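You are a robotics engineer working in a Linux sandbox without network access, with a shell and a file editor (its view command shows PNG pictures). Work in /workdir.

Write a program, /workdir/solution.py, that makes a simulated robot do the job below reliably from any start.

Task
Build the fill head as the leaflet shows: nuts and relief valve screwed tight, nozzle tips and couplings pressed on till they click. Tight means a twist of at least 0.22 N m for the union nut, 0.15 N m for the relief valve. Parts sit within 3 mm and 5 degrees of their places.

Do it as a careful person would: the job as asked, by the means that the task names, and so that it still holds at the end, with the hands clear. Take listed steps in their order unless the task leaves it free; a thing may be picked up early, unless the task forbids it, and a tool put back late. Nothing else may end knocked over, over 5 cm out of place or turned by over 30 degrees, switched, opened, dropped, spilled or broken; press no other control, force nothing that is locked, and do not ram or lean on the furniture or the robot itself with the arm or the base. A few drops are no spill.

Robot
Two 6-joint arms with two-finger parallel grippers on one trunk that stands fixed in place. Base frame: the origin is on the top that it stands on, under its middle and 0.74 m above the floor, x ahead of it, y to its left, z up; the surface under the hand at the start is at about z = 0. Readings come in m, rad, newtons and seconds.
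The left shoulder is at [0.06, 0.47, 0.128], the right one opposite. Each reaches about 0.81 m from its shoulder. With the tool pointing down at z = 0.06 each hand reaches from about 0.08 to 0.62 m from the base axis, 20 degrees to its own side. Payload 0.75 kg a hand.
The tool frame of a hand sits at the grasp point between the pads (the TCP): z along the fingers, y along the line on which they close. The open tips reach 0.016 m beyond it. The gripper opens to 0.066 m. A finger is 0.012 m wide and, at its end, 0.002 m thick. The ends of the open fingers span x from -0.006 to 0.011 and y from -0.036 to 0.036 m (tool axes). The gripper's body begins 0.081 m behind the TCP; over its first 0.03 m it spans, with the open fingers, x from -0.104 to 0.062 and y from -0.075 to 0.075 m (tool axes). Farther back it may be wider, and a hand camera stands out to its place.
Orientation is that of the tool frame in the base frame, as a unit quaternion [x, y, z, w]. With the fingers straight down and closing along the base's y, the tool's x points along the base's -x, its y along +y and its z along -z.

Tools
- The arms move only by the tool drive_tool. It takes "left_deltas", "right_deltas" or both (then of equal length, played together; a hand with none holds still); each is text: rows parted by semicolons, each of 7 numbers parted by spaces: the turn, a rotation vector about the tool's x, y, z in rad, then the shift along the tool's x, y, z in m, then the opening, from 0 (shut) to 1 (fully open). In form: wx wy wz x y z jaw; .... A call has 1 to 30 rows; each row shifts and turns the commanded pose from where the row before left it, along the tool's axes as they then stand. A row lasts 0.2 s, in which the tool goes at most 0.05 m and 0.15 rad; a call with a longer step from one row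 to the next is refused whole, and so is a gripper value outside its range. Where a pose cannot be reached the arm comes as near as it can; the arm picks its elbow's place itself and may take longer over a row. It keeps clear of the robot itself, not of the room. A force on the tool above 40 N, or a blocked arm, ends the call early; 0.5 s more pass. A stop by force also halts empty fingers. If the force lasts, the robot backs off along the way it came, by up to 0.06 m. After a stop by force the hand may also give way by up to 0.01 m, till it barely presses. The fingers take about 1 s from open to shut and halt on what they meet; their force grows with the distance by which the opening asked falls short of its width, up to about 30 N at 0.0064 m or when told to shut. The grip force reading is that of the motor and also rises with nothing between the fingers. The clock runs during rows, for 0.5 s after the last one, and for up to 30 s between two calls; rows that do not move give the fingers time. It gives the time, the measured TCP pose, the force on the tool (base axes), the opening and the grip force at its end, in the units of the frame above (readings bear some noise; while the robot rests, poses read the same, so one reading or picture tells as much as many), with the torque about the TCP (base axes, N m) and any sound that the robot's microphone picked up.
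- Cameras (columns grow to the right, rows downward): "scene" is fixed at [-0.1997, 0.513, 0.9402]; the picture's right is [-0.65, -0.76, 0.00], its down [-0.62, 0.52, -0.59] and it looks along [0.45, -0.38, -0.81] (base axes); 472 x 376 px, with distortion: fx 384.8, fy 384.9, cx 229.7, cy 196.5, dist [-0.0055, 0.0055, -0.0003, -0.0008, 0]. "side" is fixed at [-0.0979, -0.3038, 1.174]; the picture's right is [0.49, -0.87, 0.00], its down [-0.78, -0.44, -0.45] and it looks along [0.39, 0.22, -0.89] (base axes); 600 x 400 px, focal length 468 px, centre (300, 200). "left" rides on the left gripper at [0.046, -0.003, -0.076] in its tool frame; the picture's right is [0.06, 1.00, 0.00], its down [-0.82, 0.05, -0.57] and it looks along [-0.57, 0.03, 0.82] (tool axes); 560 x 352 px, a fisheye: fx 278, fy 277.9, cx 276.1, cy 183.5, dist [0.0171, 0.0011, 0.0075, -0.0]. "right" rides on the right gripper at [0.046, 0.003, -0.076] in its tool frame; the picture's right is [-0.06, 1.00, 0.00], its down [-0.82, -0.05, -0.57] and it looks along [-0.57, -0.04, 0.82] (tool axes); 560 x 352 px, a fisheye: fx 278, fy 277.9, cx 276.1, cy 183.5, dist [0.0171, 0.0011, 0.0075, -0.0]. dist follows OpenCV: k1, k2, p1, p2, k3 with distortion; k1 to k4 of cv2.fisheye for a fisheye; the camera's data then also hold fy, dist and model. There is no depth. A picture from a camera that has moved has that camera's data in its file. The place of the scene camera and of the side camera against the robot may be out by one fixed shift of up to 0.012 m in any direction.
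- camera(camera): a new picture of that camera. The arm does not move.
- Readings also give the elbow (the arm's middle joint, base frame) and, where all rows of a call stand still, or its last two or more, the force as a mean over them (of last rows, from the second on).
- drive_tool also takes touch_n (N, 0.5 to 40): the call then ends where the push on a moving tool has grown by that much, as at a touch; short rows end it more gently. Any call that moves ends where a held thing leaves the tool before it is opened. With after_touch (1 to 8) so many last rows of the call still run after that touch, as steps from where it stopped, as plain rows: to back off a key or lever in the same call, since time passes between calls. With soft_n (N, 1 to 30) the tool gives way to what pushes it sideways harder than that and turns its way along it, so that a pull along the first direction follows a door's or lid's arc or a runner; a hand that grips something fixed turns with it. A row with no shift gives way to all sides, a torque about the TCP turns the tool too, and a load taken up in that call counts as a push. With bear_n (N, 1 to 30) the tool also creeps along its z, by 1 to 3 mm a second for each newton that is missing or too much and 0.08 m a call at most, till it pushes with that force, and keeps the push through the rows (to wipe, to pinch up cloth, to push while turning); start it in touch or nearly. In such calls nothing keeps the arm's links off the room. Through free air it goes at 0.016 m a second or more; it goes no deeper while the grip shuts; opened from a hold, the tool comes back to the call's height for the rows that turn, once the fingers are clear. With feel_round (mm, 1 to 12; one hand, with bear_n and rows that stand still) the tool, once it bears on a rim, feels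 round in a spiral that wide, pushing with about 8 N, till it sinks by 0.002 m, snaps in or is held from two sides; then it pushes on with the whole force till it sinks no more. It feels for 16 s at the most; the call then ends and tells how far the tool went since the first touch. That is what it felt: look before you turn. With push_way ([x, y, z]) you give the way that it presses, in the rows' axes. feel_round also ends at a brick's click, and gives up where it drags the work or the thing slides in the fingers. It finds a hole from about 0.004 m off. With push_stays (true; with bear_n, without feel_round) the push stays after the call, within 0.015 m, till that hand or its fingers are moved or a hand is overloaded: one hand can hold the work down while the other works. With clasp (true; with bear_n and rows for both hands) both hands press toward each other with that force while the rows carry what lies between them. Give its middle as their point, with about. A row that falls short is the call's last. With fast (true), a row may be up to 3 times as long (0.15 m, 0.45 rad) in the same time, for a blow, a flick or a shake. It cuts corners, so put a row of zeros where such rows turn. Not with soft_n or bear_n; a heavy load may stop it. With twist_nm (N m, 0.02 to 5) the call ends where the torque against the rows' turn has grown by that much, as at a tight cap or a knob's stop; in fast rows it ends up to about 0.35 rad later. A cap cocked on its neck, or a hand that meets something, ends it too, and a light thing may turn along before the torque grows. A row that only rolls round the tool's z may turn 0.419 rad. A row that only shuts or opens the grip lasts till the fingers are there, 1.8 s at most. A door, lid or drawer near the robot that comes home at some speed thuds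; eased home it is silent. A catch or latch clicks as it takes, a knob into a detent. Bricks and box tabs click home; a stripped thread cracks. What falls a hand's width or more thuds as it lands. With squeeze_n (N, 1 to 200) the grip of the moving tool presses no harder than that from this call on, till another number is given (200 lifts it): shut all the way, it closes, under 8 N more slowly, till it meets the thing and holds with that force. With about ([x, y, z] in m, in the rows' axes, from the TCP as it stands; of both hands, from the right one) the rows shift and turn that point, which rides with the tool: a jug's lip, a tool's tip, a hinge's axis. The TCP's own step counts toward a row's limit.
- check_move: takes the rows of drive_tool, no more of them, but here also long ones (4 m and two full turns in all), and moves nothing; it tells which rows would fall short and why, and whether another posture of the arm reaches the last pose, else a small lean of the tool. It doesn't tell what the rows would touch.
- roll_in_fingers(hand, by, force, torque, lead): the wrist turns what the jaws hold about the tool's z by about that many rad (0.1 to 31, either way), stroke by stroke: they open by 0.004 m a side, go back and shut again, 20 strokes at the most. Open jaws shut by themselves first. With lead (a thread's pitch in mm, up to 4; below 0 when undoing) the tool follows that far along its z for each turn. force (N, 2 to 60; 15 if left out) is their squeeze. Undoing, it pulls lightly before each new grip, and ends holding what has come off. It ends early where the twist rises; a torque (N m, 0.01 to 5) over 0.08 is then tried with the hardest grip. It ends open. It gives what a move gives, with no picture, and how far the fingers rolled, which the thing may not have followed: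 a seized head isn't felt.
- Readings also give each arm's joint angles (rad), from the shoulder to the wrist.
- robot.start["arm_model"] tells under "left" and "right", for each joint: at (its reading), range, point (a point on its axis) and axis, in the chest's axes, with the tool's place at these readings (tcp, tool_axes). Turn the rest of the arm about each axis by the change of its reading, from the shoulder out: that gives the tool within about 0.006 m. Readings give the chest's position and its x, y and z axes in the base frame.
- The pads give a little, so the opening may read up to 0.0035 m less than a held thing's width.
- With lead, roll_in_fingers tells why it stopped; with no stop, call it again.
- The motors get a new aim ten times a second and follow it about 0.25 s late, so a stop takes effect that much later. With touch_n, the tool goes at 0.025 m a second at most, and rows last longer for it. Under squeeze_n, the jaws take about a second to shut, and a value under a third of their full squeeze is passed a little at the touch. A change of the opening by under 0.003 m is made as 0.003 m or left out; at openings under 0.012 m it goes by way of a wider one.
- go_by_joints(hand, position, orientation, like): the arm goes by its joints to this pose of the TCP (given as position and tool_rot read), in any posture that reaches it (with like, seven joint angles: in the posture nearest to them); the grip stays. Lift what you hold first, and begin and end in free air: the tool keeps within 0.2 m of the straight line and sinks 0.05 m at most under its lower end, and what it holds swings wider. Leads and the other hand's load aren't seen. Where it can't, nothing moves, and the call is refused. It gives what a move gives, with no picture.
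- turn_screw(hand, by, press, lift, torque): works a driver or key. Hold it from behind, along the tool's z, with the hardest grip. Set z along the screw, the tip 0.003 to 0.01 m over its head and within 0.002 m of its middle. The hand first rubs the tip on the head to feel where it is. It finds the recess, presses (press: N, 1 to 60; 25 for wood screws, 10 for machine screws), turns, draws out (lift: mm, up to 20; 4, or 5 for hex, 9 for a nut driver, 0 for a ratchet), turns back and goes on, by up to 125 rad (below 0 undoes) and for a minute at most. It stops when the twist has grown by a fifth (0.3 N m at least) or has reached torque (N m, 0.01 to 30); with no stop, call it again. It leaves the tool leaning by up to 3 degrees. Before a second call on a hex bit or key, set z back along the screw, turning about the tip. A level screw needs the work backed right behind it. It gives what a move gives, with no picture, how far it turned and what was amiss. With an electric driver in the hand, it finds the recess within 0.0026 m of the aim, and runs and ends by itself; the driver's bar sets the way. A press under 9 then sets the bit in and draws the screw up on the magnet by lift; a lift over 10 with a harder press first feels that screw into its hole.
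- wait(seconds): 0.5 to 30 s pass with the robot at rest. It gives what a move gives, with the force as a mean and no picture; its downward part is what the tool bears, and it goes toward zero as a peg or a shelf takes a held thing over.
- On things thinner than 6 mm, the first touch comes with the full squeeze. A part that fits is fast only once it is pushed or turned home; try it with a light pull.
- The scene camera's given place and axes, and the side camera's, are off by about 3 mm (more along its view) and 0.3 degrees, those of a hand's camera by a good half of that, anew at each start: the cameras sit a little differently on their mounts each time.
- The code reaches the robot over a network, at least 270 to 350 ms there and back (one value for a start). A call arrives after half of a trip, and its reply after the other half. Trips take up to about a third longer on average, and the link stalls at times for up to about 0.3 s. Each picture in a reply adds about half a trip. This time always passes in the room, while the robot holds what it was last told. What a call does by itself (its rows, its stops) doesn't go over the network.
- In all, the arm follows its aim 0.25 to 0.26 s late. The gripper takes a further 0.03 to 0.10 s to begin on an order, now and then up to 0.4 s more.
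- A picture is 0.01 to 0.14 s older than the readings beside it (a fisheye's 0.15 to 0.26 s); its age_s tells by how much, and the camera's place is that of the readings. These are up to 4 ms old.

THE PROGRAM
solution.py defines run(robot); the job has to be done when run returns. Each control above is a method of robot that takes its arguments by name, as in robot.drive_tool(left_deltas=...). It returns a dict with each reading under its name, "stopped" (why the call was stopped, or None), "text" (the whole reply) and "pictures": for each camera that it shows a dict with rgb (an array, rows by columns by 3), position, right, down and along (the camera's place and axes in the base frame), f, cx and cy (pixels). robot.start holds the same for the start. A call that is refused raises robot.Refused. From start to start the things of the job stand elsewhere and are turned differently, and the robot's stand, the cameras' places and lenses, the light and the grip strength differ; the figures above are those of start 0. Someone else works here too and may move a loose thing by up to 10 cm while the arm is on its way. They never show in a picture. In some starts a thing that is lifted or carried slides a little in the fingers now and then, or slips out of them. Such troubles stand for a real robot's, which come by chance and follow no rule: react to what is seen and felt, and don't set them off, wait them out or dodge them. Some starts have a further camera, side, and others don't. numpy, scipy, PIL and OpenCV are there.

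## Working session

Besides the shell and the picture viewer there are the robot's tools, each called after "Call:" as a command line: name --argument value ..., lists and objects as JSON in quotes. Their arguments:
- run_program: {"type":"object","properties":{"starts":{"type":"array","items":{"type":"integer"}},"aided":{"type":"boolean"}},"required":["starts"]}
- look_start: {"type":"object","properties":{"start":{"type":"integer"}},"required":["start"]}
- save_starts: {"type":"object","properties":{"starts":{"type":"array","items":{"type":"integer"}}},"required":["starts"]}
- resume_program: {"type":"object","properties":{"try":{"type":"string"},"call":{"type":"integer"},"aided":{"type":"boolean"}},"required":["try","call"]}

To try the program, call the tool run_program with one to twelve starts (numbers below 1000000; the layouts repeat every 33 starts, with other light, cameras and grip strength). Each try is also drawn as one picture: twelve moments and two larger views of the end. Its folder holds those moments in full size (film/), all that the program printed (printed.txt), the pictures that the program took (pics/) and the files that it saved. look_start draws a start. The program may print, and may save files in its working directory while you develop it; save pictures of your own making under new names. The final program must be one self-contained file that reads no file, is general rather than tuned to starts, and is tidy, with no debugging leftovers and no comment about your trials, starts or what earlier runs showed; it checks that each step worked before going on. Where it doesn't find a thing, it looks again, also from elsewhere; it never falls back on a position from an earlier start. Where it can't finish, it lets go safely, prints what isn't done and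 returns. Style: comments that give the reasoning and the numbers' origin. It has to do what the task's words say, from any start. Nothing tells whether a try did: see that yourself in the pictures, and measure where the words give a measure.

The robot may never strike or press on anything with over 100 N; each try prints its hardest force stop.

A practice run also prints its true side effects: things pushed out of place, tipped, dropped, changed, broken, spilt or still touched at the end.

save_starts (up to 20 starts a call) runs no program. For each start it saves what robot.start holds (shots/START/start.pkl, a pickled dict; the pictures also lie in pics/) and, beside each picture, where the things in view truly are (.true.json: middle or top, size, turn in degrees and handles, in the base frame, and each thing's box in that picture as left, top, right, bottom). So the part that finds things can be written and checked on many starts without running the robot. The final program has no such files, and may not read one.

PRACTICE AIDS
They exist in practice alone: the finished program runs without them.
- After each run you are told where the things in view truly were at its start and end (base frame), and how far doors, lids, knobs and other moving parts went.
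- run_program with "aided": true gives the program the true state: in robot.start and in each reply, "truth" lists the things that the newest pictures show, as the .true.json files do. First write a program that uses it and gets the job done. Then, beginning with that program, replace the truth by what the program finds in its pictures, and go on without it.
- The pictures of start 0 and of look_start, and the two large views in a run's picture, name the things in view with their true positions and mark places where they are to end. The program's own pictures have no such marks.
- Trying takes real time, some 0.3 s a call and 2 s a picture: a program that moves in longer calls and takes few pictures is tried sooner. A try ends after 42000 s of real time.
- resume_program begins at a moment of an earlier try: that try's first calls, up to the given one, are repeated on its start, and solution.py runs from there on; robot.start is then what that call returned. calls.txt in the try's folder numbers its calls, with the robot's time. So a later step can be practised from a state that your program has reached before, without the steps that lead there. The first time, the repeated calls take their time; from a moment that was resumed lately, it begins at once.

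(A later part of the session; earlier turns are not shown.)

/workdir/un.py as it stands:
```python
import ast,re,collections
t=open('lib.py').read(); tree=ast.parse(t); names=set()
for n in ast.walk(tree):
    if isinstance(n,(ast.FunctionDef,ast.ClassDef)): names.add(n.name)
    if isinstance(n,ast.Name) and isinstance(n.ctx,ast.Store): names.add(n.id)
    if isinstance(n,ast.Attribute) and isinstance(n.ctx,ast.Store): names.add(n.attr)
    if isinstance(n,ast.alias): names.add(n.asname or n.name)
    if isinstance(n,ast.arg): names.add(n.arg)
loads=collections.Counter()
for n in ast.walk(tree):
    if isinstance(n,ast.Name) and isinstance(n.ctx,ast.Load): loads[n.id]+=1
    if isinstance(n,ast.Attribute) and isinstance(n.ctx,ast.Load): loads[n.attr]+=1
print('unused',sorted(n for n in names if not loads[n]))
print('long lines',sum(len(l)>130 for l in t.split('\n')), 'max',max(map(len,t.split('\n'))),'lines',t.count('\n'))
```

```bash
cd /workdir && python un.py; awk 'length>130 {print FILENAME": "FNR": "length}' src/*.py; cat src/10_geometry.py src/20_shapes.py src/25_things.py
```

```text
unused ['_']
long lines 2 max 139 lines 2259
src/35_plan.py: 191: 138
src/60_hands.py: 54: 139
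"""Builds the fill head: relief valve, fill tubes, union nuts, can bells, nozzle tips, couplings.

The arms' readings are degrees off, so everything is placed by the hand cameras:

1. Each arm looks at the bolted manifold from several postures and learns its own errors.
2. The table is surveyed from above, and the loose parts are found by their outlines.
3. Seat by seat, in the leaflet's order, a part is brought over: set down and taken anew on
   the way where no one grip will do. It is then screwed or pressed home, and its height gauged.
4. Whatever doesn't work out raises Trouble: the hands are cleared, the seat and the table are
   looked at again, and the step is tried anew, by another grip if there is one.

Lengths are in m and angles in rad, unless they are said to be otherwise.
"""
import re
from collections import Counter, namedtuple
from functools import lru_cache
from itertools import islice, product

import cv2
import numpy as np
from scipy.ndimage import binary_dilation, binary_erosion, label
from scipy.spatial import ConvexHull
from scipy.spatial.transform import Rotation

X, Y, Z = np.eye(3)
MM = 0.001


# --------------------------------------------------------------------------
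# Poses: 4 x 4 matrices. A twist is a turn (rad) followed by a shift (m).
# --------------------------------------------------------------------------

def rot_y(a):
    c, s = np.cos(a), np.sin(a)
    return np.array([[c, 0, s], [0, 1, 0], [-s, 0, c]])


def rot_z(a):
    c, s = np.cos(a), np.sin(a)
    return np.array([[c, -s, 0], [s, c, 0], [0, 0, 1]])


def frame(turn=None, at=(0, 0, 0)):
    T = np.eye(4)
    if turn is not None:
        T[:3, :3] = turn
    T[:3, 3] = at
    return T


def invert(T):
    return frame(T[:3, :3].T, -T[:3, :3].T @ T[:3, 3])


def apply(T, points):
    return np.asarray(points) @ T[:3, :3].T + T[:3, 3]


def shifted(T, by):
    return frame(at=by) @ T


def from_twist(x):
    return frame(cv2.Rodrigues(np.array(x[:3], float))[0], x[3:])


def to_twist(T):
    return np.r_[Rotation.from_matrix(T[:3, :3]).as_rotvec(), T[:3, 3]]


def steps(poses):
    """The twists that lead from each pose to the next."""
    return [to_twist(invert(a) @ b) for a, b in zip(poses, poses[1:])]


def carry_over(T):
    """The matrix that takes a small twist in T's own axes to one in its parent's."""
    R, (x, y, z) = T[:3, :3], T[:3, 3]
    skew = np.array([[0, -z, y], [z, 0, -x], [-y, x, 0]])
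    return np.block([[R, np.zeros((3, 3))], [skew @ R, R]])


def norm(v):
    return np.linalg.norm(v, axis=-1)


def unit(v):
    return v / (norm(v)[..., None] + 1e-12)


def heading(v):
    return np.arctan2(v[1], v[0])


def wrap(a):
    return (a + np.pi) % (2 * np.pi) - np.pi


def along(axis, at):
    """A pose at this point with its z along this axis."""
    axis = unit(np.asarray(axis, float))
    return frame(rot_z(heading(axis)) @ rot_y(np.arccos(np.clip(axis[2], -1, 1))), at)


def spread(*sigmas):
    return np.diag(np.square(sigmas))


# --------------------------------------------------------------------------
# Shapes. All sizes are measured from hand camera pictures, in mm.
# --------------------------------------------------------------------------

# An edge shows best in one mix of red, green and blue, higher on its inner side.
# Steel takes the look of what it mirrors, so there any change of colour counts.
BRIGHT, DARK, NOT_GREEN = np.array([1.0, 0, 0]), np.array([-0.2, -0.6, -0.2]), np.array([0.8, -1.2, 0.4])
WARM, BLUE, RED, ANY = np.array([0.8, 0, -0.8]), np.array([-0.6, -0.3, 0.9]), np.array([0.5, -1.2, 0.3]), np.zeros(3)


def edge(points, tangents, outward, colour):
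    """Edge samples as rows: point, tangent, a direction to the outer side, colour mix."""
    return np.hstack(np.broadcast_arrays(points, tangents, outward, colour))


def line_edge(a, b, outward, colour, step=4 * MM):
    a, b = np.asarray(a, float), np.asarray(b, float)
    count = max(2, int(norm(b - a) / step))
    s = (np.arange(count)[:, None] + 0.5) / count
    return edge(a + s * (b - a), unit(b - a), np.asarray(outward, float), colour)


def circle_edge(centre, radius, colour, count=20):
    a = np.arange(count) * 2 * np.pi / count
    radial = np.c_[np.cos(a), np.sin(a), 0 * a]
    return edge(centre + radius * radial, np.cross(Z, radial), radial, colour)


def moved_edges(T, edges):
    R = T[:3, :3].T
    return np.c_[apply(T, edges[:, :3]), edges[:, 3:6] @ R, edges[:, 6:9] @ R, edges[:, 9:]]


class Turned:
    """A solid of revolution about z, from its profile of (radius, height) pairs."""

    def __init__(self, profile, colour=ANY):
        self.profile = np.array(profile, float) * MM
        self.colour = colour
        self.radius = self.profile[:, 0].max()
        self.length = self.profile[-1, 1]
        pairs = np.c_[self.profile[:-1], self.profile[1:]]
        self.cones = pairs[pairs[:, 3] > pairs[:, 1]]
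        self.pieces = [np.vstack([circle_edge(z * Z, r, ANY)[:, :3] for r, z in cone.reshape(2, 2)]) for cone in self.cones]
        rings = [a + s * (b - a) for a, b in zip(self.profile, self.profile[1:])
                 for s in np.linspace(0, 1, 2 + int(norm(b - a) / (8 * MM)))]
        self.rings = np.unique(np.round(rings, 5), axis=0)
        self.skin = np.vstack([circle_edge(z * Z, r, ANY, 8 + int(r / (2 * MM)))[:, :3] for r, z in self.rings])

    def blocks(self, eye, points, grow=0.0):
        """Which of the lines of sight from the eye to the points pass through the solid."""
        d = (points - eye)[:, None]
        r0, z0, r1, z1 = self.cones.T
        dz = np.where(abs(d[..., 2]) < 1e-9, 1e-9, d[..., 2])
        ends = np.array([z0 - grow - eye[2], z1 + grow - eye[2]])[:, None] / dz
        first, last = np.maximum(ends.min(0), 0), np.minimum(ends.max(0), 1)
        slope = (r1 - r0) / (z1 - z0 + 2 * grow)
        r_eye = r0 + grow + slope * (eye[2] - z0 + grow)
        a = (d[..., :2] ** 2).sum(-1) - (slope * dz) ** 2
        b = d[..., :2] @ eye[:2] - r_eye * slope * dz
        c = eye[:2] @ eye[:2] - r_eye ** 2
        t = np.array([first, last, np.clip(-b / np.maximum(a, 1e-12), first, last)])
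        return ((first < last) & ((a * t * t + 2 * b * t + c).min(0) < 0)).any(1)

    def outline(self, eye, step=2 * MM):
        """The edge samples on the silhouette, as seen from the eye."""
        found = [circle_edge(z * Z, r, self.colour, max(10, int(2 * np.pi * r / step))) for r, z in self.profile]
        for r0, z0, r1, z1 in self.cones:
            cosine = (r0 + (r1 - r0) / (z1 - z0) * (eye[2] - z0)) / (norm(eye[:2]) + 1e-9)
            for side in (-1, 1) if abs(cosine) < 1 else ():
                radial = rot_z(heading(eye) + side * np.arccos(cosine)) @ X
                found.append(line_edge(r0 * radial + z0 * Z, r1 * radial + z1 * Z, radial, self.colour, step))
        found = np.vstack(found)
        sight = found[:, :3] - eye
        normal = unit(np.cross(sight, found[:, 3:6]))
        hit = [self.blocks(eye, eye + 2 * (sight + side * 0.15 * MM * normal)) for side in (1, -1)]
        found[:, 6:9] = np.where(hit[0][:, None], -normal, normal)
        return found[hit[0] != hit[1]]

    def distance(self, points):
        """How far the points lie outside the solid; below zero inside."""
        r0, z0, r1, z1 = self.cones.T
        z = points[:, 2:]
        out = norm(points[:, :2])[:, None] - (r0 + (r1 - r0) * np.clip((z - z0) / (z1 - z0), 0, 1))
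        up = np.maximum(z0 - z, z - z1)
        return (np.hypot(np.maximum(out, 0), np.maximum(up, 0)) + np.minimum(np.maximum(out, up), 0)).min(1)


class Box:
    def __init__(self, low, high):
        self.low, self.high = np.array(low) * MM, np.array(high) * MM
        self.corners = np.array(list(product(*zip(self.low, self.high))))
        self.pieces = [self.corners]
        grid = np.array(list(product(*(np.linspace(a, b, 2 + int((b - a) / (12 * MM)))
                                       for a, b in zip(self.low, self.high)))))
        self.skin = grid[self.distance(grid) > -0.1 * MM]

    def blocks(self, eye, points, grow=0.0):
        d = points - eye
        ends = (np.array([self.low - grow, self.high + grow]) - eye)[:, None] / np.where(abs(d) < 1e-9, 1e-9, d)
        return np.maximum(ends.min(0).max(1), 0) < np.minimum(ends.max(0).min(1), 1)

    def distance(self, points):
        out = np.maximum(self.low - points, points - self.high)
        return norm(np.maximum(out, 0)) + np.minimum(out.max(1), 0)


class Hull:
    """The convex body round some corners."""

    def __init__(self, corners):
        hull = ConvexHull(corners)
        self.corners = corners[hull.vertices]
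        self.planes = np.unique(np.round(hull.equations, 5), axis=0)
        self.low, self.high = corners.min(0), corners.max(0)

    def blocks(self, eye, points, grow=0.0):
        rate, outside = (points - eye) @ self.planes[:, :3].T, self.planes[:, :3] @ eye + self.planes[:, 3] - grow
        crossing = -outside / np.where(abs(rate) < 1e-9, 1e-9, rate)
        return np.where(rate < 0, crossing, 0).max(1, initial=0) < np.where(rate >= 0, crossing, 1).min(1, initial=1)

    def gap(self, columns, far):
        """The least distance from the body of points given as columns, if that is less than far."""
        beyond_box = np.maximum(self.low[:, None] - columns, columns - self.high[:, None]).max(0)
        near = beyond_box < far
        beyond_faces = (self.planes[:, :3] @ columns[:, near] + self.planes[:, 3:]).max(0)
        return np.maximum(beyond_faces, beyond_box[near]).min(initial=far)
# --------------------------------------------------------------------------
# The things of the job. A part's z runs along its axis, from the end that
# goes on first. The manifold's origin is on the table, under its middle.
# --------------------------------------------------------------------------

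PLATE_TOP = 43 * MM
PLATE = Box((-50, -150, 15), (50, 150, 43))
BRACKETS = Box((-50, -178, 0), (50, 178, 15))
PORT_PLACES = [np.array([22, y, 43]) * MM for y in (105, 35, -35, -105)]
BEER_PLACE, STUD_PLACE, GAS_PLACE = (np.array([-29, y, 43]) * MM for y in (70, 0, -70))
PORT = Turned([(12, 0), (12, 14)])
STUD = Turned([(10, 0), (10, 4), (5, 4), (5, 15.5)], WARM)
COLLAR = Turned([(11.3, 0), (11.3, 5)], DARK)
POST = Turned([(11.3, 0), (11.3, 5), (6.5, 5), (6.5, 20.5)])
RACK = Box((-96, -32.5, 0), (96, 32.5, 20.5))
# The leaflet leans back by about 30 degrees on a flat foot; its origin is the middle of its lower edge.
LEAFLET, LEAFLET_FOOT, LEAFLET_LEAN = Box((0, -220, 0), (4, 220, 310)), Box((0, -220, 0), (190, 220, 4)), 0.49
RACK_PLACES = [np.array([x, 0, 10]) * MM for x in (-67.5, -22.5, 22.5, 67.5)]


class Kind(Turned):
    """A sort of part.

    rests are the angles of its axis from upright at which it can lie. waist is the height (mm)
    on its axis at which it is gripped, and shoulder that at which fingertips can press on it.
    What a picture shows of it are the outlines of some sections, (first corner, last corner,
    colour), and some rims, (radius, height, colour).
    """

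    def __init__(self, name, hue, rests, waist, profile, sections=(), rims=(), shoulder=0):
        super().__init__(profile)
        self.name, self.hue, self.rests = name, hue, np.radians(rests)
        self.waist, self.shoulder = waist * MM, shoulder * MM
        self.girth = 2 * np.interp(self.waist, *self.profile.T[::-1])
        self.sections = [Turned(profile[first:last + 1], colour) for first, last, colour in sections]
        self.rims = [circle_edge(z * MM * Z, r * MM, colour, max(12, int(3 * r))) for r, z, colour in rims]

    def attitudes(self, count):
        """The ways in which it can rest, as (rest, yaw), with so many yaws for each lying one."""
        return [(rest, 2 * np.pi * k / count) for rest in self.rests for k in range(count if np.sin(rest) > 0.1 else 1)]

    def resting(self, rest, yaw, middle):
        """Its pose on the table, with the middle of its axis over this point."""
        turn = rot_z(yaw) @ rot_y(rest)
        radius, height = self.profile.T
        lowest = (height * np.cos(rest) - radius * np.sin(rest)).min()
        return frame(turn, np.r_[middle[:2] - turn[:2, 2] * self.length / 2, -lowest])

    def marks(self, eye, lying):
        return [section.outline(eye) for section in self.sections] + self.rims

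    def edges(self, eye, lying=False):
        found = np.vstack(self.marks(eye, lying))
        return found[~self.blocks(eye, found[:, :3] + unit(eye - found[:, :3]) * 0.6 * MM, -0.1 * MM)]


class Knurled(Kind):
    """Bare steel shines where it faces up; its upright faces mirror the table and can't be told from it."""

    def marks(self, eye, lying):
        if not lying and abs(unit(eye - self.length / 2 * Z)[2]) > 0.2:
            return self.rims
        found = [np.c_[rim[:, :9], 0 * rim[:, 9:]] for rim in self.rims[1::2] if abs(unit(eye - rim[0, :3])[2]) > 0.2]
        for z, outward in ((0, -Z), (self.length, Z)):
            ring = circle_edge(z * Z, self.radius - 0.4 * MM, ANY, 40)
            ring = ring[(ring[:, 6:9] * unit(eye - ring[:, :3])).sum(1) > 0.3]
            found.append(edge(ring[:, :3], ring[:, 3:6], outward, BRIGHT))
        flanks = self.outline(eye)
        return found + [flanks[abs(flanks[:, 5]) > 0.9]]


class Brass(Kind):
    """Its knurled collar shines too unevenly to be placed by; but lying, it stands out from the green table."""

    def marks(self, eye, lying):
        return [Turned.outline(self, eye) + np.r_[np.zeros(9), WARM]] if lying else super().marks(eye, lying)


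class Polished(Kind):
    """Lying, a steel tube mirrors the table with its flanks; its ends tell more, so they count more."""

    def marks(self, eye, lying):
        found = np.vstack(super().marks(eye, lying))
        return [found[(abs(found[:, 5]) < 0.99) | (np.arange(len(found)) % (3 if lying else 1) == 0)]]


TUBE = Polished("fill tube", "grey", [93], 88,
            [(6, 0), (6, 10), (10.5, 10), (10.5, 12.8), (6, 12.8), (6, 100), (5, 101), (4.5, 101), (4.5, 110.7), (3, 112)],
            [(0, 9, ANY)], [(3, 112.05, -BRIGHT)])
NUT = Knurled("union nut", "grey", [0, 90, 180], 12, [(17, 0), (17, 18)], (),
              [(16.2, 18, BRIGHT), (6.6, 18, -BRIGHT), (16.2, 0, BRIGHT), (12, 0, -BRIGHT)])
BELL = Kind("can bell", "blue", [0, 63.4, 180], 25, [(16, 0), (16, 9), (26, 20), (26, 30)],
            [(0, 3, BLUE)], [(22.7, 30, DARK)])
TIP = Kind("nozzle tip", "orange", [90, 0], 10, [(9, 0), (9, 17), (4, 24)],
           [(0, 2, WARM)], [(2.05, 24, -BRIGHT), (4.8, -0.05, -BRIGHT)], shoulder=21)
VALVE = Brass("relief valve", "brass", [90, 0], 20,
             [(9.15, 0), (9.15, 14), (13, 14), (13, 27.5), (12, 28.5), (5.9, 28.5), (5.9, 33.3), (4, 35.6)],
             [(0, 1, WARM), (5, 7, RED)], [(12, 28.55, ANY)])
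COUPLING = Kind("coupling", "grey", [95, 0], 11,
                [(12.4, 0), (12.4, 16.3), (10.95, 16.3), (10.95, 29.8), (8, 32.8), (4.1, 32.8), (4.1, 44), (3.4, 47.7)],
                [(0, 7, ANY)], [(3.4, 47.7, ANY), (10.95, 29.8, ANY), (7.9, 32.8, ANY)], shoulder=32.8)


class Seat:
    """Where a part belongs: place is that of its foot in the manifold's axes.

    Above that, its foot meets the top of what it goes on at entry, and till it is screwed or
    pressed home it stays at rest. twist (N m) is what makes a screwed part tight.
    """

    def __init__(self, name, kind, base, height, entry, rest=0.0, twist=0.0):
        self.name, self.kind, self.place = name, kind, base + height * MM * Z
        self.entry, self.rest, self.twist = entry * MM, rest * MM, twist
        self.pressed = bool(rest and not twist)
        self.part, self.begun, self.clicked, self.done = None, False, False, False


def leaflet_steps():
    """The seats in the leaflet's order. The rack stands on the left, so the far port comes first."""
    ports = list(enumerate(PORT_PLACES, 1))[::-1]
    return [Seat("relief valve", VALVE, STUD_PLACE, 4.3, 11.2, 4.5, 0.15),
            *(Seat(f"fill tube {k}", TUBE, place, 3.5, 10.5) for k, place in ports),
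            *(Seat(f"union nut {k}", NUT, place, 5, 111, 6, 0.22) for k, place in ports),
            *(Seat(f"can bell {k}", BELL, place, 23, 92.5) for k, place in ports),
            *(Seat(f"nozzle tip {k}", TIP, place, 105, 10.5, 7) for k, place in ports),
            Seat("grey coupling on GAS", COUPLING, GAS_PLACE, 5, 15.5, 6),
            Seat("black coupling on BEER", COUPLING, BEER_PLACE, 5, 15.5, 6)]


def block_edges(box, eye):
    """The outline of a bright block on the dark table."""
    found = []
    for across, lengthwise in ((X, Y), (Y, X), (-X, Y), (-Y, X)):
        half, out = box.high @ lengthwise * lengthwise, abs(box.high @ across)
        # A side face that shows may look like the top or mirror the table, so either of its
        # edges may be the clear one; seen at a graze the two can't be told apart.
        graze = (eye @ across - out) / eye[2]
        heights = [box.high[2]] if graze < 0.01 else [] if graze < 0.12 else [box.high[2], box.low[2]]
        if box is PLATE and lengthwise is X:
            heights = [box.high[2]]     # black brackets cover the plate's ends
        for z in heights:
            middle = out * across + z * Z
            found.append(line_edge(middle - half, middle + half, across, BRIGHT, 5 * MM))
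    return np.vstack(found)


PLATE_OUTLINE = block_edges(PLATE, Z)[:, :3]


def manifold_edges(eye):
    """The plate's outline, the ports' dark holes and the black collar, in the manifold's axes."""
    found = [block_edges(PLATE, eye), moved_edges(frame(at=BEER_PLACE), COLLAR.outline(eye - BEER_PLACE, 3 * MM))]
    for place in PORT_PLACES:
        if unit(eye - place)[2] > 0.75:      # from lower down the hole's bright wall fills it
            found.append(circle_edge(place + 13 * MM * Z, 6.25 * MM, DARK, 16))
    return np.vstack(found)


class Body:
    """A shape at a pose in the room."""

    def __init__(self, shape, pose):
        self.shape, self.pose = shape, pose

    def blocks(self, eye, points, grow=0.0):
        back = invert(self.pose)
        return self.shape.blocks(apply(back, eye), apply(back, points), grow)

    def distance(self, points):
        return self.shape.distance(apply(invert(self.pose), points))

    def pieces(self):
        return [apply(self.pose, piece) for piece in self.shape.pieces]

    def skin(self):
        return apply(self.pose, self.shape.skin)


def resting_spread(pose, middle, shift, yaw, height=0.5 * MM, lean=0.01):
    """The spread of a thing's pose on the table, for twists in its own axes."""
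    carry = carry_over(invert(pose) @ frame(at=middle))
    return carry @ spread(lean, lean, yaw, shift, shift, height) @ carry.T


class Rack(Body):
    def __init__(self, pose):
        super().__init__(RACK, pose)

    def middle(self):
        return self.pose[:3, 3]

    def edges(self, eye):
        return block_edges(RACK, eye)

    def doubt(self, shift):
        return resting_spread(self.pose, self.middle(), shift, 0.03)


class Part(Body):
    """state is loose, held, fitted or lost. shade is its brightness against the table's."""

    def __init__(self, kind, pose, state="loose"):
        super().__init__(kind, pose)
        self.state, self.shade = state, 1.0

    def middle(self):
        return apply(self.pose, self.shape.length / 2 * Z)

    def edges(self, eye):
        return self.shape.edges(eye, abs(self.pose[2, 2]) < 0.8)

    def doubt(self, shift):
        """The spread of its pose. If it leans on something, its tilt and height are in doubt too."""
        lean = np.arccos(self.pose[2, 2].clip(-1, 1))
        propped = abs(np.r_[self.shape.rests, 0] - lean).min() > 0.05
        return resting_spread(self.pose, self.middle(), shift, 0.12, *[1.5 * MM, 0.05] * bool(propped))

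    def turned_over(self):
        return Part(self.shape, self.pose @ frame(rot_y(np.pi), self.shape.length * Z))


def unhidden(edges_from, pose, bodies, grow=1.5 * MM):
    """The edges of a model at this pose, less those behind or right beside these bodies."""
    def visible(eye):
        edges = edges_from(eye)
        eye, points = apply(pose, eye), apply(pose, edges[:, :3])
        points = points + unit(eye - points) * 3 * grow
        hidden = np.zeros(len(edges), bool)
        for body in bodies:
            hidden |= body.blocks(eye, points, grow)
        return edges[~hidden]
    return visible
```

```bash
cd /workdir && cat src/60_hands.py src/65_fitting.py
```

```text
# --------------------------------------------------------------------------
# Taking parts up and setting them down.
# --------------------------------------------------------------------------

FULL_SQUEEZE = 200
# A free hand stays up to 5 mm above its aim. Aimed this far below, it bears with about 12 N.
BEARING = 7.5 * MM


class Hands(Planner):
    def line(self, arm, start, end):
        """The joints along a straight move of the tool; None if some of it is out of reach."""
        move = to_twist(invert(start) @ end)
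        count = 1 + int(norm(move[3:]) / (20 * MM) + norm(move[:3]) / 0.2)
        path = [arm.joints_for(start @ from_twist(move * (k + 1) / count)) for k in range(count)]
        return None if any(q is None for q in path) else path

    def glide(self, arm, end, step=12 * MM, **options):
        path = self.line(arm, arm.tool(arm.aim), end)
        if path is None:
            raise Trouble("out of the " + arm.side + " arm's reach")
        return arm.follow(path, step=step, **options)

    def go_to(self, arm, tool):
        q = arm.joints_for(tool)
        if q is None:
            raise Trouble("out of the " + arm.side + " arm's reach")
        self.park(self.other(arm))
        self.travel(arm, q)
        arm.above = tool

    def open_to(self, arm, opening):
        """Have the fingers open this wide before the next move, and whenever they have to back out."""
        arm.opening, arm.jaw = opening, opening / FULL_OPENING

    def back_out(self, arm):
        """Go straight up to the height from which the hand came down."""
        if not arm.held and arm.width < arm.opening - 2 * MM:
            arm.set_jaw(arm.opening)
        if arm.above is not None:
            above, arm.above, tool = arm.above, None, arm.tool()
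            straight = shifted(tool, max(above[2, 3] - tool[2, 3], 0) * Z)
            self.glide(arm, straight if self.line(arm, tool, straight) else above)

    def sight_held(self, arm, view, doubt=0.1):
        """Fit the held part in the picture; the pads leave it free to slide and swing between them.

        doubt is 1 for a new grip. A small part's distance and lean show only weakly, so a slip
        is believed only if it explains clearly more of the picture.
        """
        kind, camera = arm.held.shape, invert(view.mount)
        fingers = [Body(hull, frame()) for hull in hand_hulls(round(arm.width / MM) + 2)[:2]]
        carry = carry_over(invert(arm.grip) @ frame(at=PAD))
        spreads = doubt ** 2 * spread(0.012, 0.02, 0.012, 1.2 * MM, 0.4 * MM, 1.2 * MM), spread(0.01, 0.15, 0.01, 4 * MM, 0.3 * MM, 4 * MM)
        firm, slid = (Fit(view, camera @ arm.grip, carry @ each @ carry.T,
                          unhidden(kind.edges, arm.grip, fingers, 0.3 * MM), view.lit) for each in spreads)
        if slid.quality > firm.quality + 0.15 and slid.share > 0.4:
            arm.grip = view.mount @ slid.pose
        elif doubt == 1 and firm.share > 0.5:
            arm.grip = view.mount @ firm.pose

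    def take(self, part, hold, rise):
        arm, kind, expected = hold.arm, part.shape, part.pose
        self.open_to(arm, hold.opening)
        self.go_to(arm, shifted(hold.tool, rise * Z))
        self.sight_loose(arm, part, 2.5 * MM)
        # The hand follows the part's shift and, if it lies on its side, its turn.
        waists = [apply(pose, kind.waist * Z) for pose in (expected, part.pose)]
        turn = (heading(part.pose[:3, 2]) - heading(expected[:3, 2])) * (abs(expected[2, 2]) < 0.9)
        tool = frame(rot_z(turn), waists[1]) @ frame(at=-waists[0]) @ hold.tool
        self.glide(arm, shifted(tool, 4 * MM * Z))
        arm.home_in(shifted(tool, 4 * MM * Z), within=0.8 * MM)
        self.glide(arm, tool, free=False)
        arm.set_jaw(0, squeeze_n=FULL_SQUEEZE)
        # The pads give by up to 3.5 mm. A part that is pinched askew may swing round to any width.
        if not (3 * MM if hold.style.share else hold.width - 4.5 * MM) < arm.width < hold.width + 1.5 * MM:
            part.state = "lost"
            raise Trouble("the fingers didn't close on the " + kind.name)
        arm.held, arm.style, part.state = part, hold.style, "held"
        arm.grip = invert(arm.tool()) @ tool @ hold.grip
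        arm.grip[1, 3] = hold.grip[1, 3]
        self.glide(arm, shifted(tool, rise * Z))
        self.sight_held(arm, arm.look(), 1)

    def over(self, hold, height):
        """The tool's pose that has the held part at this height over where the hold was to put it."""
        grip = hold.arm.grip
        swing = Rotation.align_vectors([grip[:3, 2]], [hold.grip[:3, 2]])[0].as_matrix()
        return shifted(hold.tool @ hold.grip, height * Z) @ invert(frame(swing @ hold.grip[:3, :3], grip[:3, 3]))

    def height(self, hold, q=None):
        """How far the held part's foot is over where the hold was to put it."""
        return (hold.arm.tool(q) @ hold.arm.grip - hold.tool @ hold.grip)[2, 3]

    def hover(self, hold, height, aside=0):
        """Bring the held part's foot right over its place, by the manifold in the hand's pictures."""
        arm = hold.arm
        self.glide(arm, shifted(self.over(hold, height), aside))
        for _ in range(3):
            self.sight_held(arm, self.sight_manifold(arm))
            tool = shifted(self.over(hold, height), aside)
            miss = norm(arm.miss(tool, arm.grip[:3, 3])[:2])
            arm.home_in(tool, arm.grip[:3, 3])
            if miss < 1.5 * MM:
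                break

    def sink(self, hold, height, aside=0):
        """Go down step by step, till the part's foot is at this height or bears on something."""
        arm, top, free = hold.arm, self.height(hold), max(hold.arm.thrust, 3)
        while (now := self.height(hold)) > height + 1 * MM:
            # Rims come near the start and the end of the way; between them it is quicker.
            stride = np.clip(min(top - now - 20 * MM, now - height - 20 * MM), 0, 25 * MM)
            aim = max(now - BEARING - stride, height - 0.5 * BEARING)
            if not self.glide(arm, shifted(self.over(hold, aim), aside), step=7 * MM, free=False):
                break
            # Pushed hard against a rim, a part would creep on by sliding between the pads.
            if now - self.height(hold) < (2.5 if arm.thrust > free + 11 else 0.7) * MM:
                break

    def gauge(self, arm, seat):
        """How high a part stands over its seat, by a picture from close by."""
        part, view = seat.part, self.sight_manifold(arm)
        pose = self.seat_pose(seat, self.seat_height(seat))
        near = [b for b in self.bodies([part, *self.plate]) if b.distance(part.middle()[None])[0] < 0.12]
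        fit = Fit(view, invert(view.pose) @ pose, spread(0.02, 0.02, 0.01, 0.7 * MM, 0.7 * MM, 3 * MM),
                  unhidden(part.shape.edges, pose, near))
        if fit.share < 0.4:
            raise Trouble("the " + seat.name + " isn't seen on its seat")
        part.pose = view.pose @ fit.pose
        return self.seat_height(seat)

    def seat_height(self, seat):
        return (seat.part.pose - self.seat_pose(seat))[2, 3]

    def let_go(self, hold, state):
        arm, part = hold.arm, hold.arm.held
        part.pose, part.state, arm.held = arm.tool() @ arm.grip, state, None
        arm.opening = hold.opening
        arm.set_jaw(hold.opening)
        return part

    def lay_down(self, hold, station):
        arm = hold.arm
        self.go_to(arm, self.over(hold, station.rise))
        self.sight_held(arm, self.sight_manifold(arm))
        self.glide(arm, self.over(hold, 4 * MM))
        self.sink(hold, -1 * MM)
        part = self.let_go(hold, "loose")
        self.back_out(arm)
        part.pose = station.pose
        self.sight_loose(arm, part, 4 * MM)

    def insert(self, hold, station):
        """Bring the held part down on its seat, as far as it goes without force."""
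        arm, seat = hold.arm, station.seat
        floor = (self.seat_pose(seat) - station.pose)[2, 3]
        self.go_to(arm, self.over(hold, station.rise))
        seat.begun = True
        # The chamfers catch a part from about 1.7 mm off; failing that, places round about are tried.
        for attempt, radius in enumerate([0] * 2 + [1.3 * MM] * 3 + [2.4 * MM] * 5):
            aside = rot_z(attempt * 2.4) @ X * radius
            self.hover(hold, floor + seat.entry + 5 * MM, aside)
            self.sink(hold, max(floor + seat.rest, 0), aside)
            # It is on if it has come down nearer to where it rests than to where it enters.
            if self.height(hold) < floor + seat.rest + np.clip((seat.entry - seat.rest) / 2, 3 * MM, 5 * MM):
                return
            # Bearing on the rim may have shifted it in the fingers.
            self.glide(arm, self.over(hold, floor + seat.entry + 5 * MM))
            self.sight_held(arm, arm.look(), 1)
        raise Trouble("the " + seat.name + " doesn't go on")

    def put_down(self, hold, station):
        """Leave the held part at a stop."""
        if not station.seat:
            return self.lay_down(hold, station)
        self.insert(hold, station)
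        self.let_go(hold, "loose").pose = station.pose
        self.back_out(hold.arm)
# --------------------------------------------------------------------------
# Screwing and pressing.
# --------------------------------------------------------------------------

# Spins about a seat: a stroke goes from first to last, and at entry the hand comes and goes.
Swing = namedtuple("Swing", "arm grip first last entry opening")


class Fitter(Hands):
    def turned(self, seat, grip, spin, height):
        """The tool's pose with this grip on a seat's part, at this spin and this height over the seat."""
        return self.seat_pose(seat, height) @ frame(rot_z(spin)) @ invert(grip)

    def swing(self, seat):
        """The longest clockwise stroke that a hand can make round a seat at ease.

        The palm would meet a tube's top, so a nut is gripped aslant, and the next tubes end the stroke.
        """
        kind, space, swings = seat.kind, Space(self.bodies([seat.part])), []
        opening, spins = kind.girth + 8 * MM, np.radians(np.arange(0, 720, 3))
        for arm, lean in product(self.arms, [0] if kind is VALVE else np.radians([-52, -45, -37, -30, 45, 52])):
            # Straight over a part and on the tool's own axis, the roll joint alone turns it.
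            grip = shifted(grip_for(kind, Style(lean))[0], -PAD * X * (lean == 0))

            def clear(spin, height):
                q = arm.joints_for(self.turned(seat, grip, spin, height), False)
                return q is not None and strain(q) < 2 and space.gaps(arm, q, opening).min() > 3.5 * MM

            free = np.tile([clear(spin, 0) and clear(spin, seat.rest) for spin in spins[:len(spins) // 2]], 2)
            labels, count = label(free)
            for run in (spins[labels == k + 1] for k in range(count)):
                inside_out = sorted(run, key=lambda spin: abs(spin - run.mean()))
                entry = next((spin for spin in inside_out
                              if all(clear(spin, h) for h in np.linspace(0, seat.entry + 10 * MM, 5))), None)
                if entry is not None:
                    worst = max(strain(arm.joints_for(self.turned(seat, grip, spin, 0), False)) for spin in run)
                    swings.append((np.ptp(run) / (1 + worst), Swing(arm, grip, run[-1], run[0], entry, opening)))
        if not swings:
            raise Trouble("no hand can turn the " + seat.name)
        return max(swings, key=lambda each: each[0])[1]

    def stroke(self, seat, swing, end, height, shut, row=0.13, **options):
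        """Swing the hand round the seat to this spin, gripping or open, by this angle a row. Gives the angle."""
        arm, middle = swing.arm, (swing.first + swing.last) / 2

        def spin():
            return middle + wrap(heading((arm.tool(arm.aim) @ swing.grip)[:3, 0]) - middle)

        start = spin()
        path = [arm.joints_for(self.turned(seat, swing.grip, each, height))
                for each in np.linspace(start, end, 2 + int(abs(end - start) / row))[1:]]
        arm.jaw = 0 if shut else swing.opening / FULL_OPENING
        arm.follow([q for q in path if q is not None], free=not shut, squeeze_n=FULL_SQUEEZE, **options)
        return start - spin()

    def screw(self, seat):
        """Turn the part stroke by stroke until it is down on its seat and resists with its twist and more."""
        swing = self.swing(seat)
        arm, height = swing.arm, seat.rest
        self.open_to(arm, swing.opening)
        self.go_to(arm, self.turned(seat, swing.grip, swing.entry, seat.entry + 10 * MM))
        for level in (height + 15 * MM, height):
            self.sight_manifold(arm)
            self.glide(arm, self.turned(seat, swing.grip, swing.entry, level))
        turned, seen_at, met, tight = 0, -np.inf, False, False
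        try:
            while not tight:
                self.stroke(seat, swing, swing.first, height, False)
                if turned - seen_at > 2 or met:
                    height, seen_at = np.clip(self.gauge(arm, seat), 0, seat.rest), turned
                # Both threads take three turns and a bit; five leave room for slipping.
                if turned > 5 * 2 * np.pi:
                    raise Trouble("the " + seat.name + " doesn't get tight")
                arm.home_in(self.turned(seat, swing.grip, swing.first, height), PAD, 1.5 * MM)
                # After a stop at speed the hand swings back and may loosen the part, so the last strokes creep.
                # They fit in one call, since each call counts the twist from its own start.
                end, row = (max(swing.last, swing.first - 0.65), 0.025) if met else (swing.last, 0.13)
                angle = self.stroke(seat, swing, end, height - 1 * MM, True, row, twist_nm=seat.twist + 0.04)
                resisted = "torque" in (arm.reply["stopped"] or "")
                # A tight part stops such a stroke at once.
                turned, met, tight = turned + angle, met or resisted, met and resisted and angle < 0.4
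            # The stop is only good to about 0.1 N m. For a margin the stroke goes on till the pads slip, at about 0.5 N m.
            self.stroke(seat, swing, end, height - 1 * MM, True, 0.05)
        finally:
            self.stroke(seat, swing, swing.entry, height, False)
        self.back_out(arm)

    def push(self, arm, seat, home, point):
        """Press down with a point of the tool, harder and harder, till the part has clicked and is home.

        home is the tool's pose with the part seated. The joints are sent ahead by what they will
        give, so the push stays straight; it ends at the robot's own stop of 40 N.
        """
        enough, start, aside = 24 if seat.clicked else 42, arm.miss(home, point), np.zeros(3)
        for force in range(6, 43, 3):
            # What the hand has drifted sideways all the same is steered against.
            miss = arm.miss(home, point)
            height, aside = -miss[2], np.clip(aside + 0.6 * (miss - start) * [1, 1, 0], -6 * MM, 6 * MM)
            q = arm.joints_for(shifted(home, aside + (height - 1 * MM) * Z))
            if arm.clicked:     # the click comes up to 3 mm short of home
                enough = min(enough, max(force + 3, 24))
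            if force > enough or q is None or height < -3 * MM:
                break
            # A joint's friction acts against the load while the part sticks, and against the way down once it moves.
            give, down = arm.yielding(q, point), arm.joints_for(shifted(home, aside + (height - 2 * MM) * Z))
            arm.aim, arm.direction = q, (np.sign(give) + np.sign(give if down is None else down - q)) / 2
            if not arm.follow([q], free=False, load=force * give):
                break
        seat.clicked |= arm.clicked
        self.glide(arm, shifted(home, -arm.miss(home, point)[2] * Z), free=False)

    def best_hold(self, seat, rise, lean_cost=0):
        """The best hold on a seat's part from which the hand can rise this far; another one next time."""
        station = self.seat_station(seat, Space(self.bodies([seat.part])), rise)
        holds = [hold for how in product(self.arms, STYLES) if (hold := station.hold(*how))]
        if not holds:
            raise Trouble("no hand can get at the " + seat.name)
        hold = min(holds, key=lambda hold: hold.cost + lean_cost * abs(hold.style.lean))
        self.failures[seat.kind, hold.arm, hold.style] += 0.2
        return hold

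    def press(self, seat):
        """Press a part home with the fingertips on its shoulder, where they can't slide off it."""
        kind, tips = seat.kind, PAD + 6 * MM * Z
        hold = self.best_hold(seat, seat.rest + kind.length - kind.waist + 24 * MM, 10)
        arm, home = hold.arm, shifted(hold.tool, self.seat_pose(seat, kind.shoulder)[:3, 3] - apply(hold.tool, tips))
        near = shifted(home, (seat.rest + kind.length - kind.shoulder + 3 * MM) * Z)
        self.open_to(arm, 12 * MM)
        self.go_to(arm, shifted(near, 15 * MM * Z))
        for _ in range(2):
            self.sight_manifold(arm)
            self.glide(arm, near)
        arm.home_in(near, tips)
        self.glide(arm, shifted(home, seat.rest * Z), step=7 * MM, free=False)
        arm.clicked = False
        self.push(arm, seat, home, tips)
        self.back_out(arm)
        if seat.clicked:
            seat.part.pose = self.seat_pose(seat)
        if not self.inspect(seat):
            raise Trouble("the " + seat.name + " has come off")

    def perched(self, seat, view):
        """A list of the part, if any, that this picture shows stuck on top of what it should go on."""
        covariance, fits = spread(0.15, 0.15, 0.01, 1.5 * MM, 1.5 * MM, 3 * MM), []
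        # It hangs on the very top or on the shoulder below a tube's spigot.
        for depth, tilt, azimuth in product((2 * MM, 12 * MM), (0.25, 0.55), np.arange(6) * np.pi / 3):
            pose = self.seat_pose(seat, max(seat.entry - depth, seat.rest)) @ frame(rot_z(azimuth) @ rot_y(tilt))
            fits.append(Fit(view, invert(view.pose) @ pose, covariance, seat.kind.edges))
        best = max(fits, key=lambda fit: fit.quality)
        pose = view.pose @ best.pose
        askew = pose[2, 2] < np.cos(0.15) or (pose - self.seat_pose(seat, seat.rest))[2, 3] > 20 * MM
        return [Part(seat.kind, pose)] if askew and best.matched >= 20 and best.quality > 0.55 else []

    def inspect(self, seat):
        """Whether a look from close by shows a part on this seat."""
        rise = seat.entry + 30 * MM
        hold = self.best_hold(seat, rise)
        seat.part = seat.part or Part(seat.kind, self.seat_pose(seat, seat.rest), "fitted")
        self.open_to(hold.arm, hold.opening)
        self.go_to(hold.arm, shifted(hold.tool, rise * Z))
        view = self.sight_manifold(hold.arm)
        self.glide(hold.arm, shifted(hold.tool, 10 * MM * Z))
        try:
            self.gauge(hold.arm, seat)
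        except Trouble:
            seat.part.state, seat.part = "lost", None
            self.parts += self.perched(seat, view)
        self.back_out(hold.arm)
        if seat.part and seat.part not in self.parts:
            self.parts.append(seat.part)
        return seat.part is not None
```

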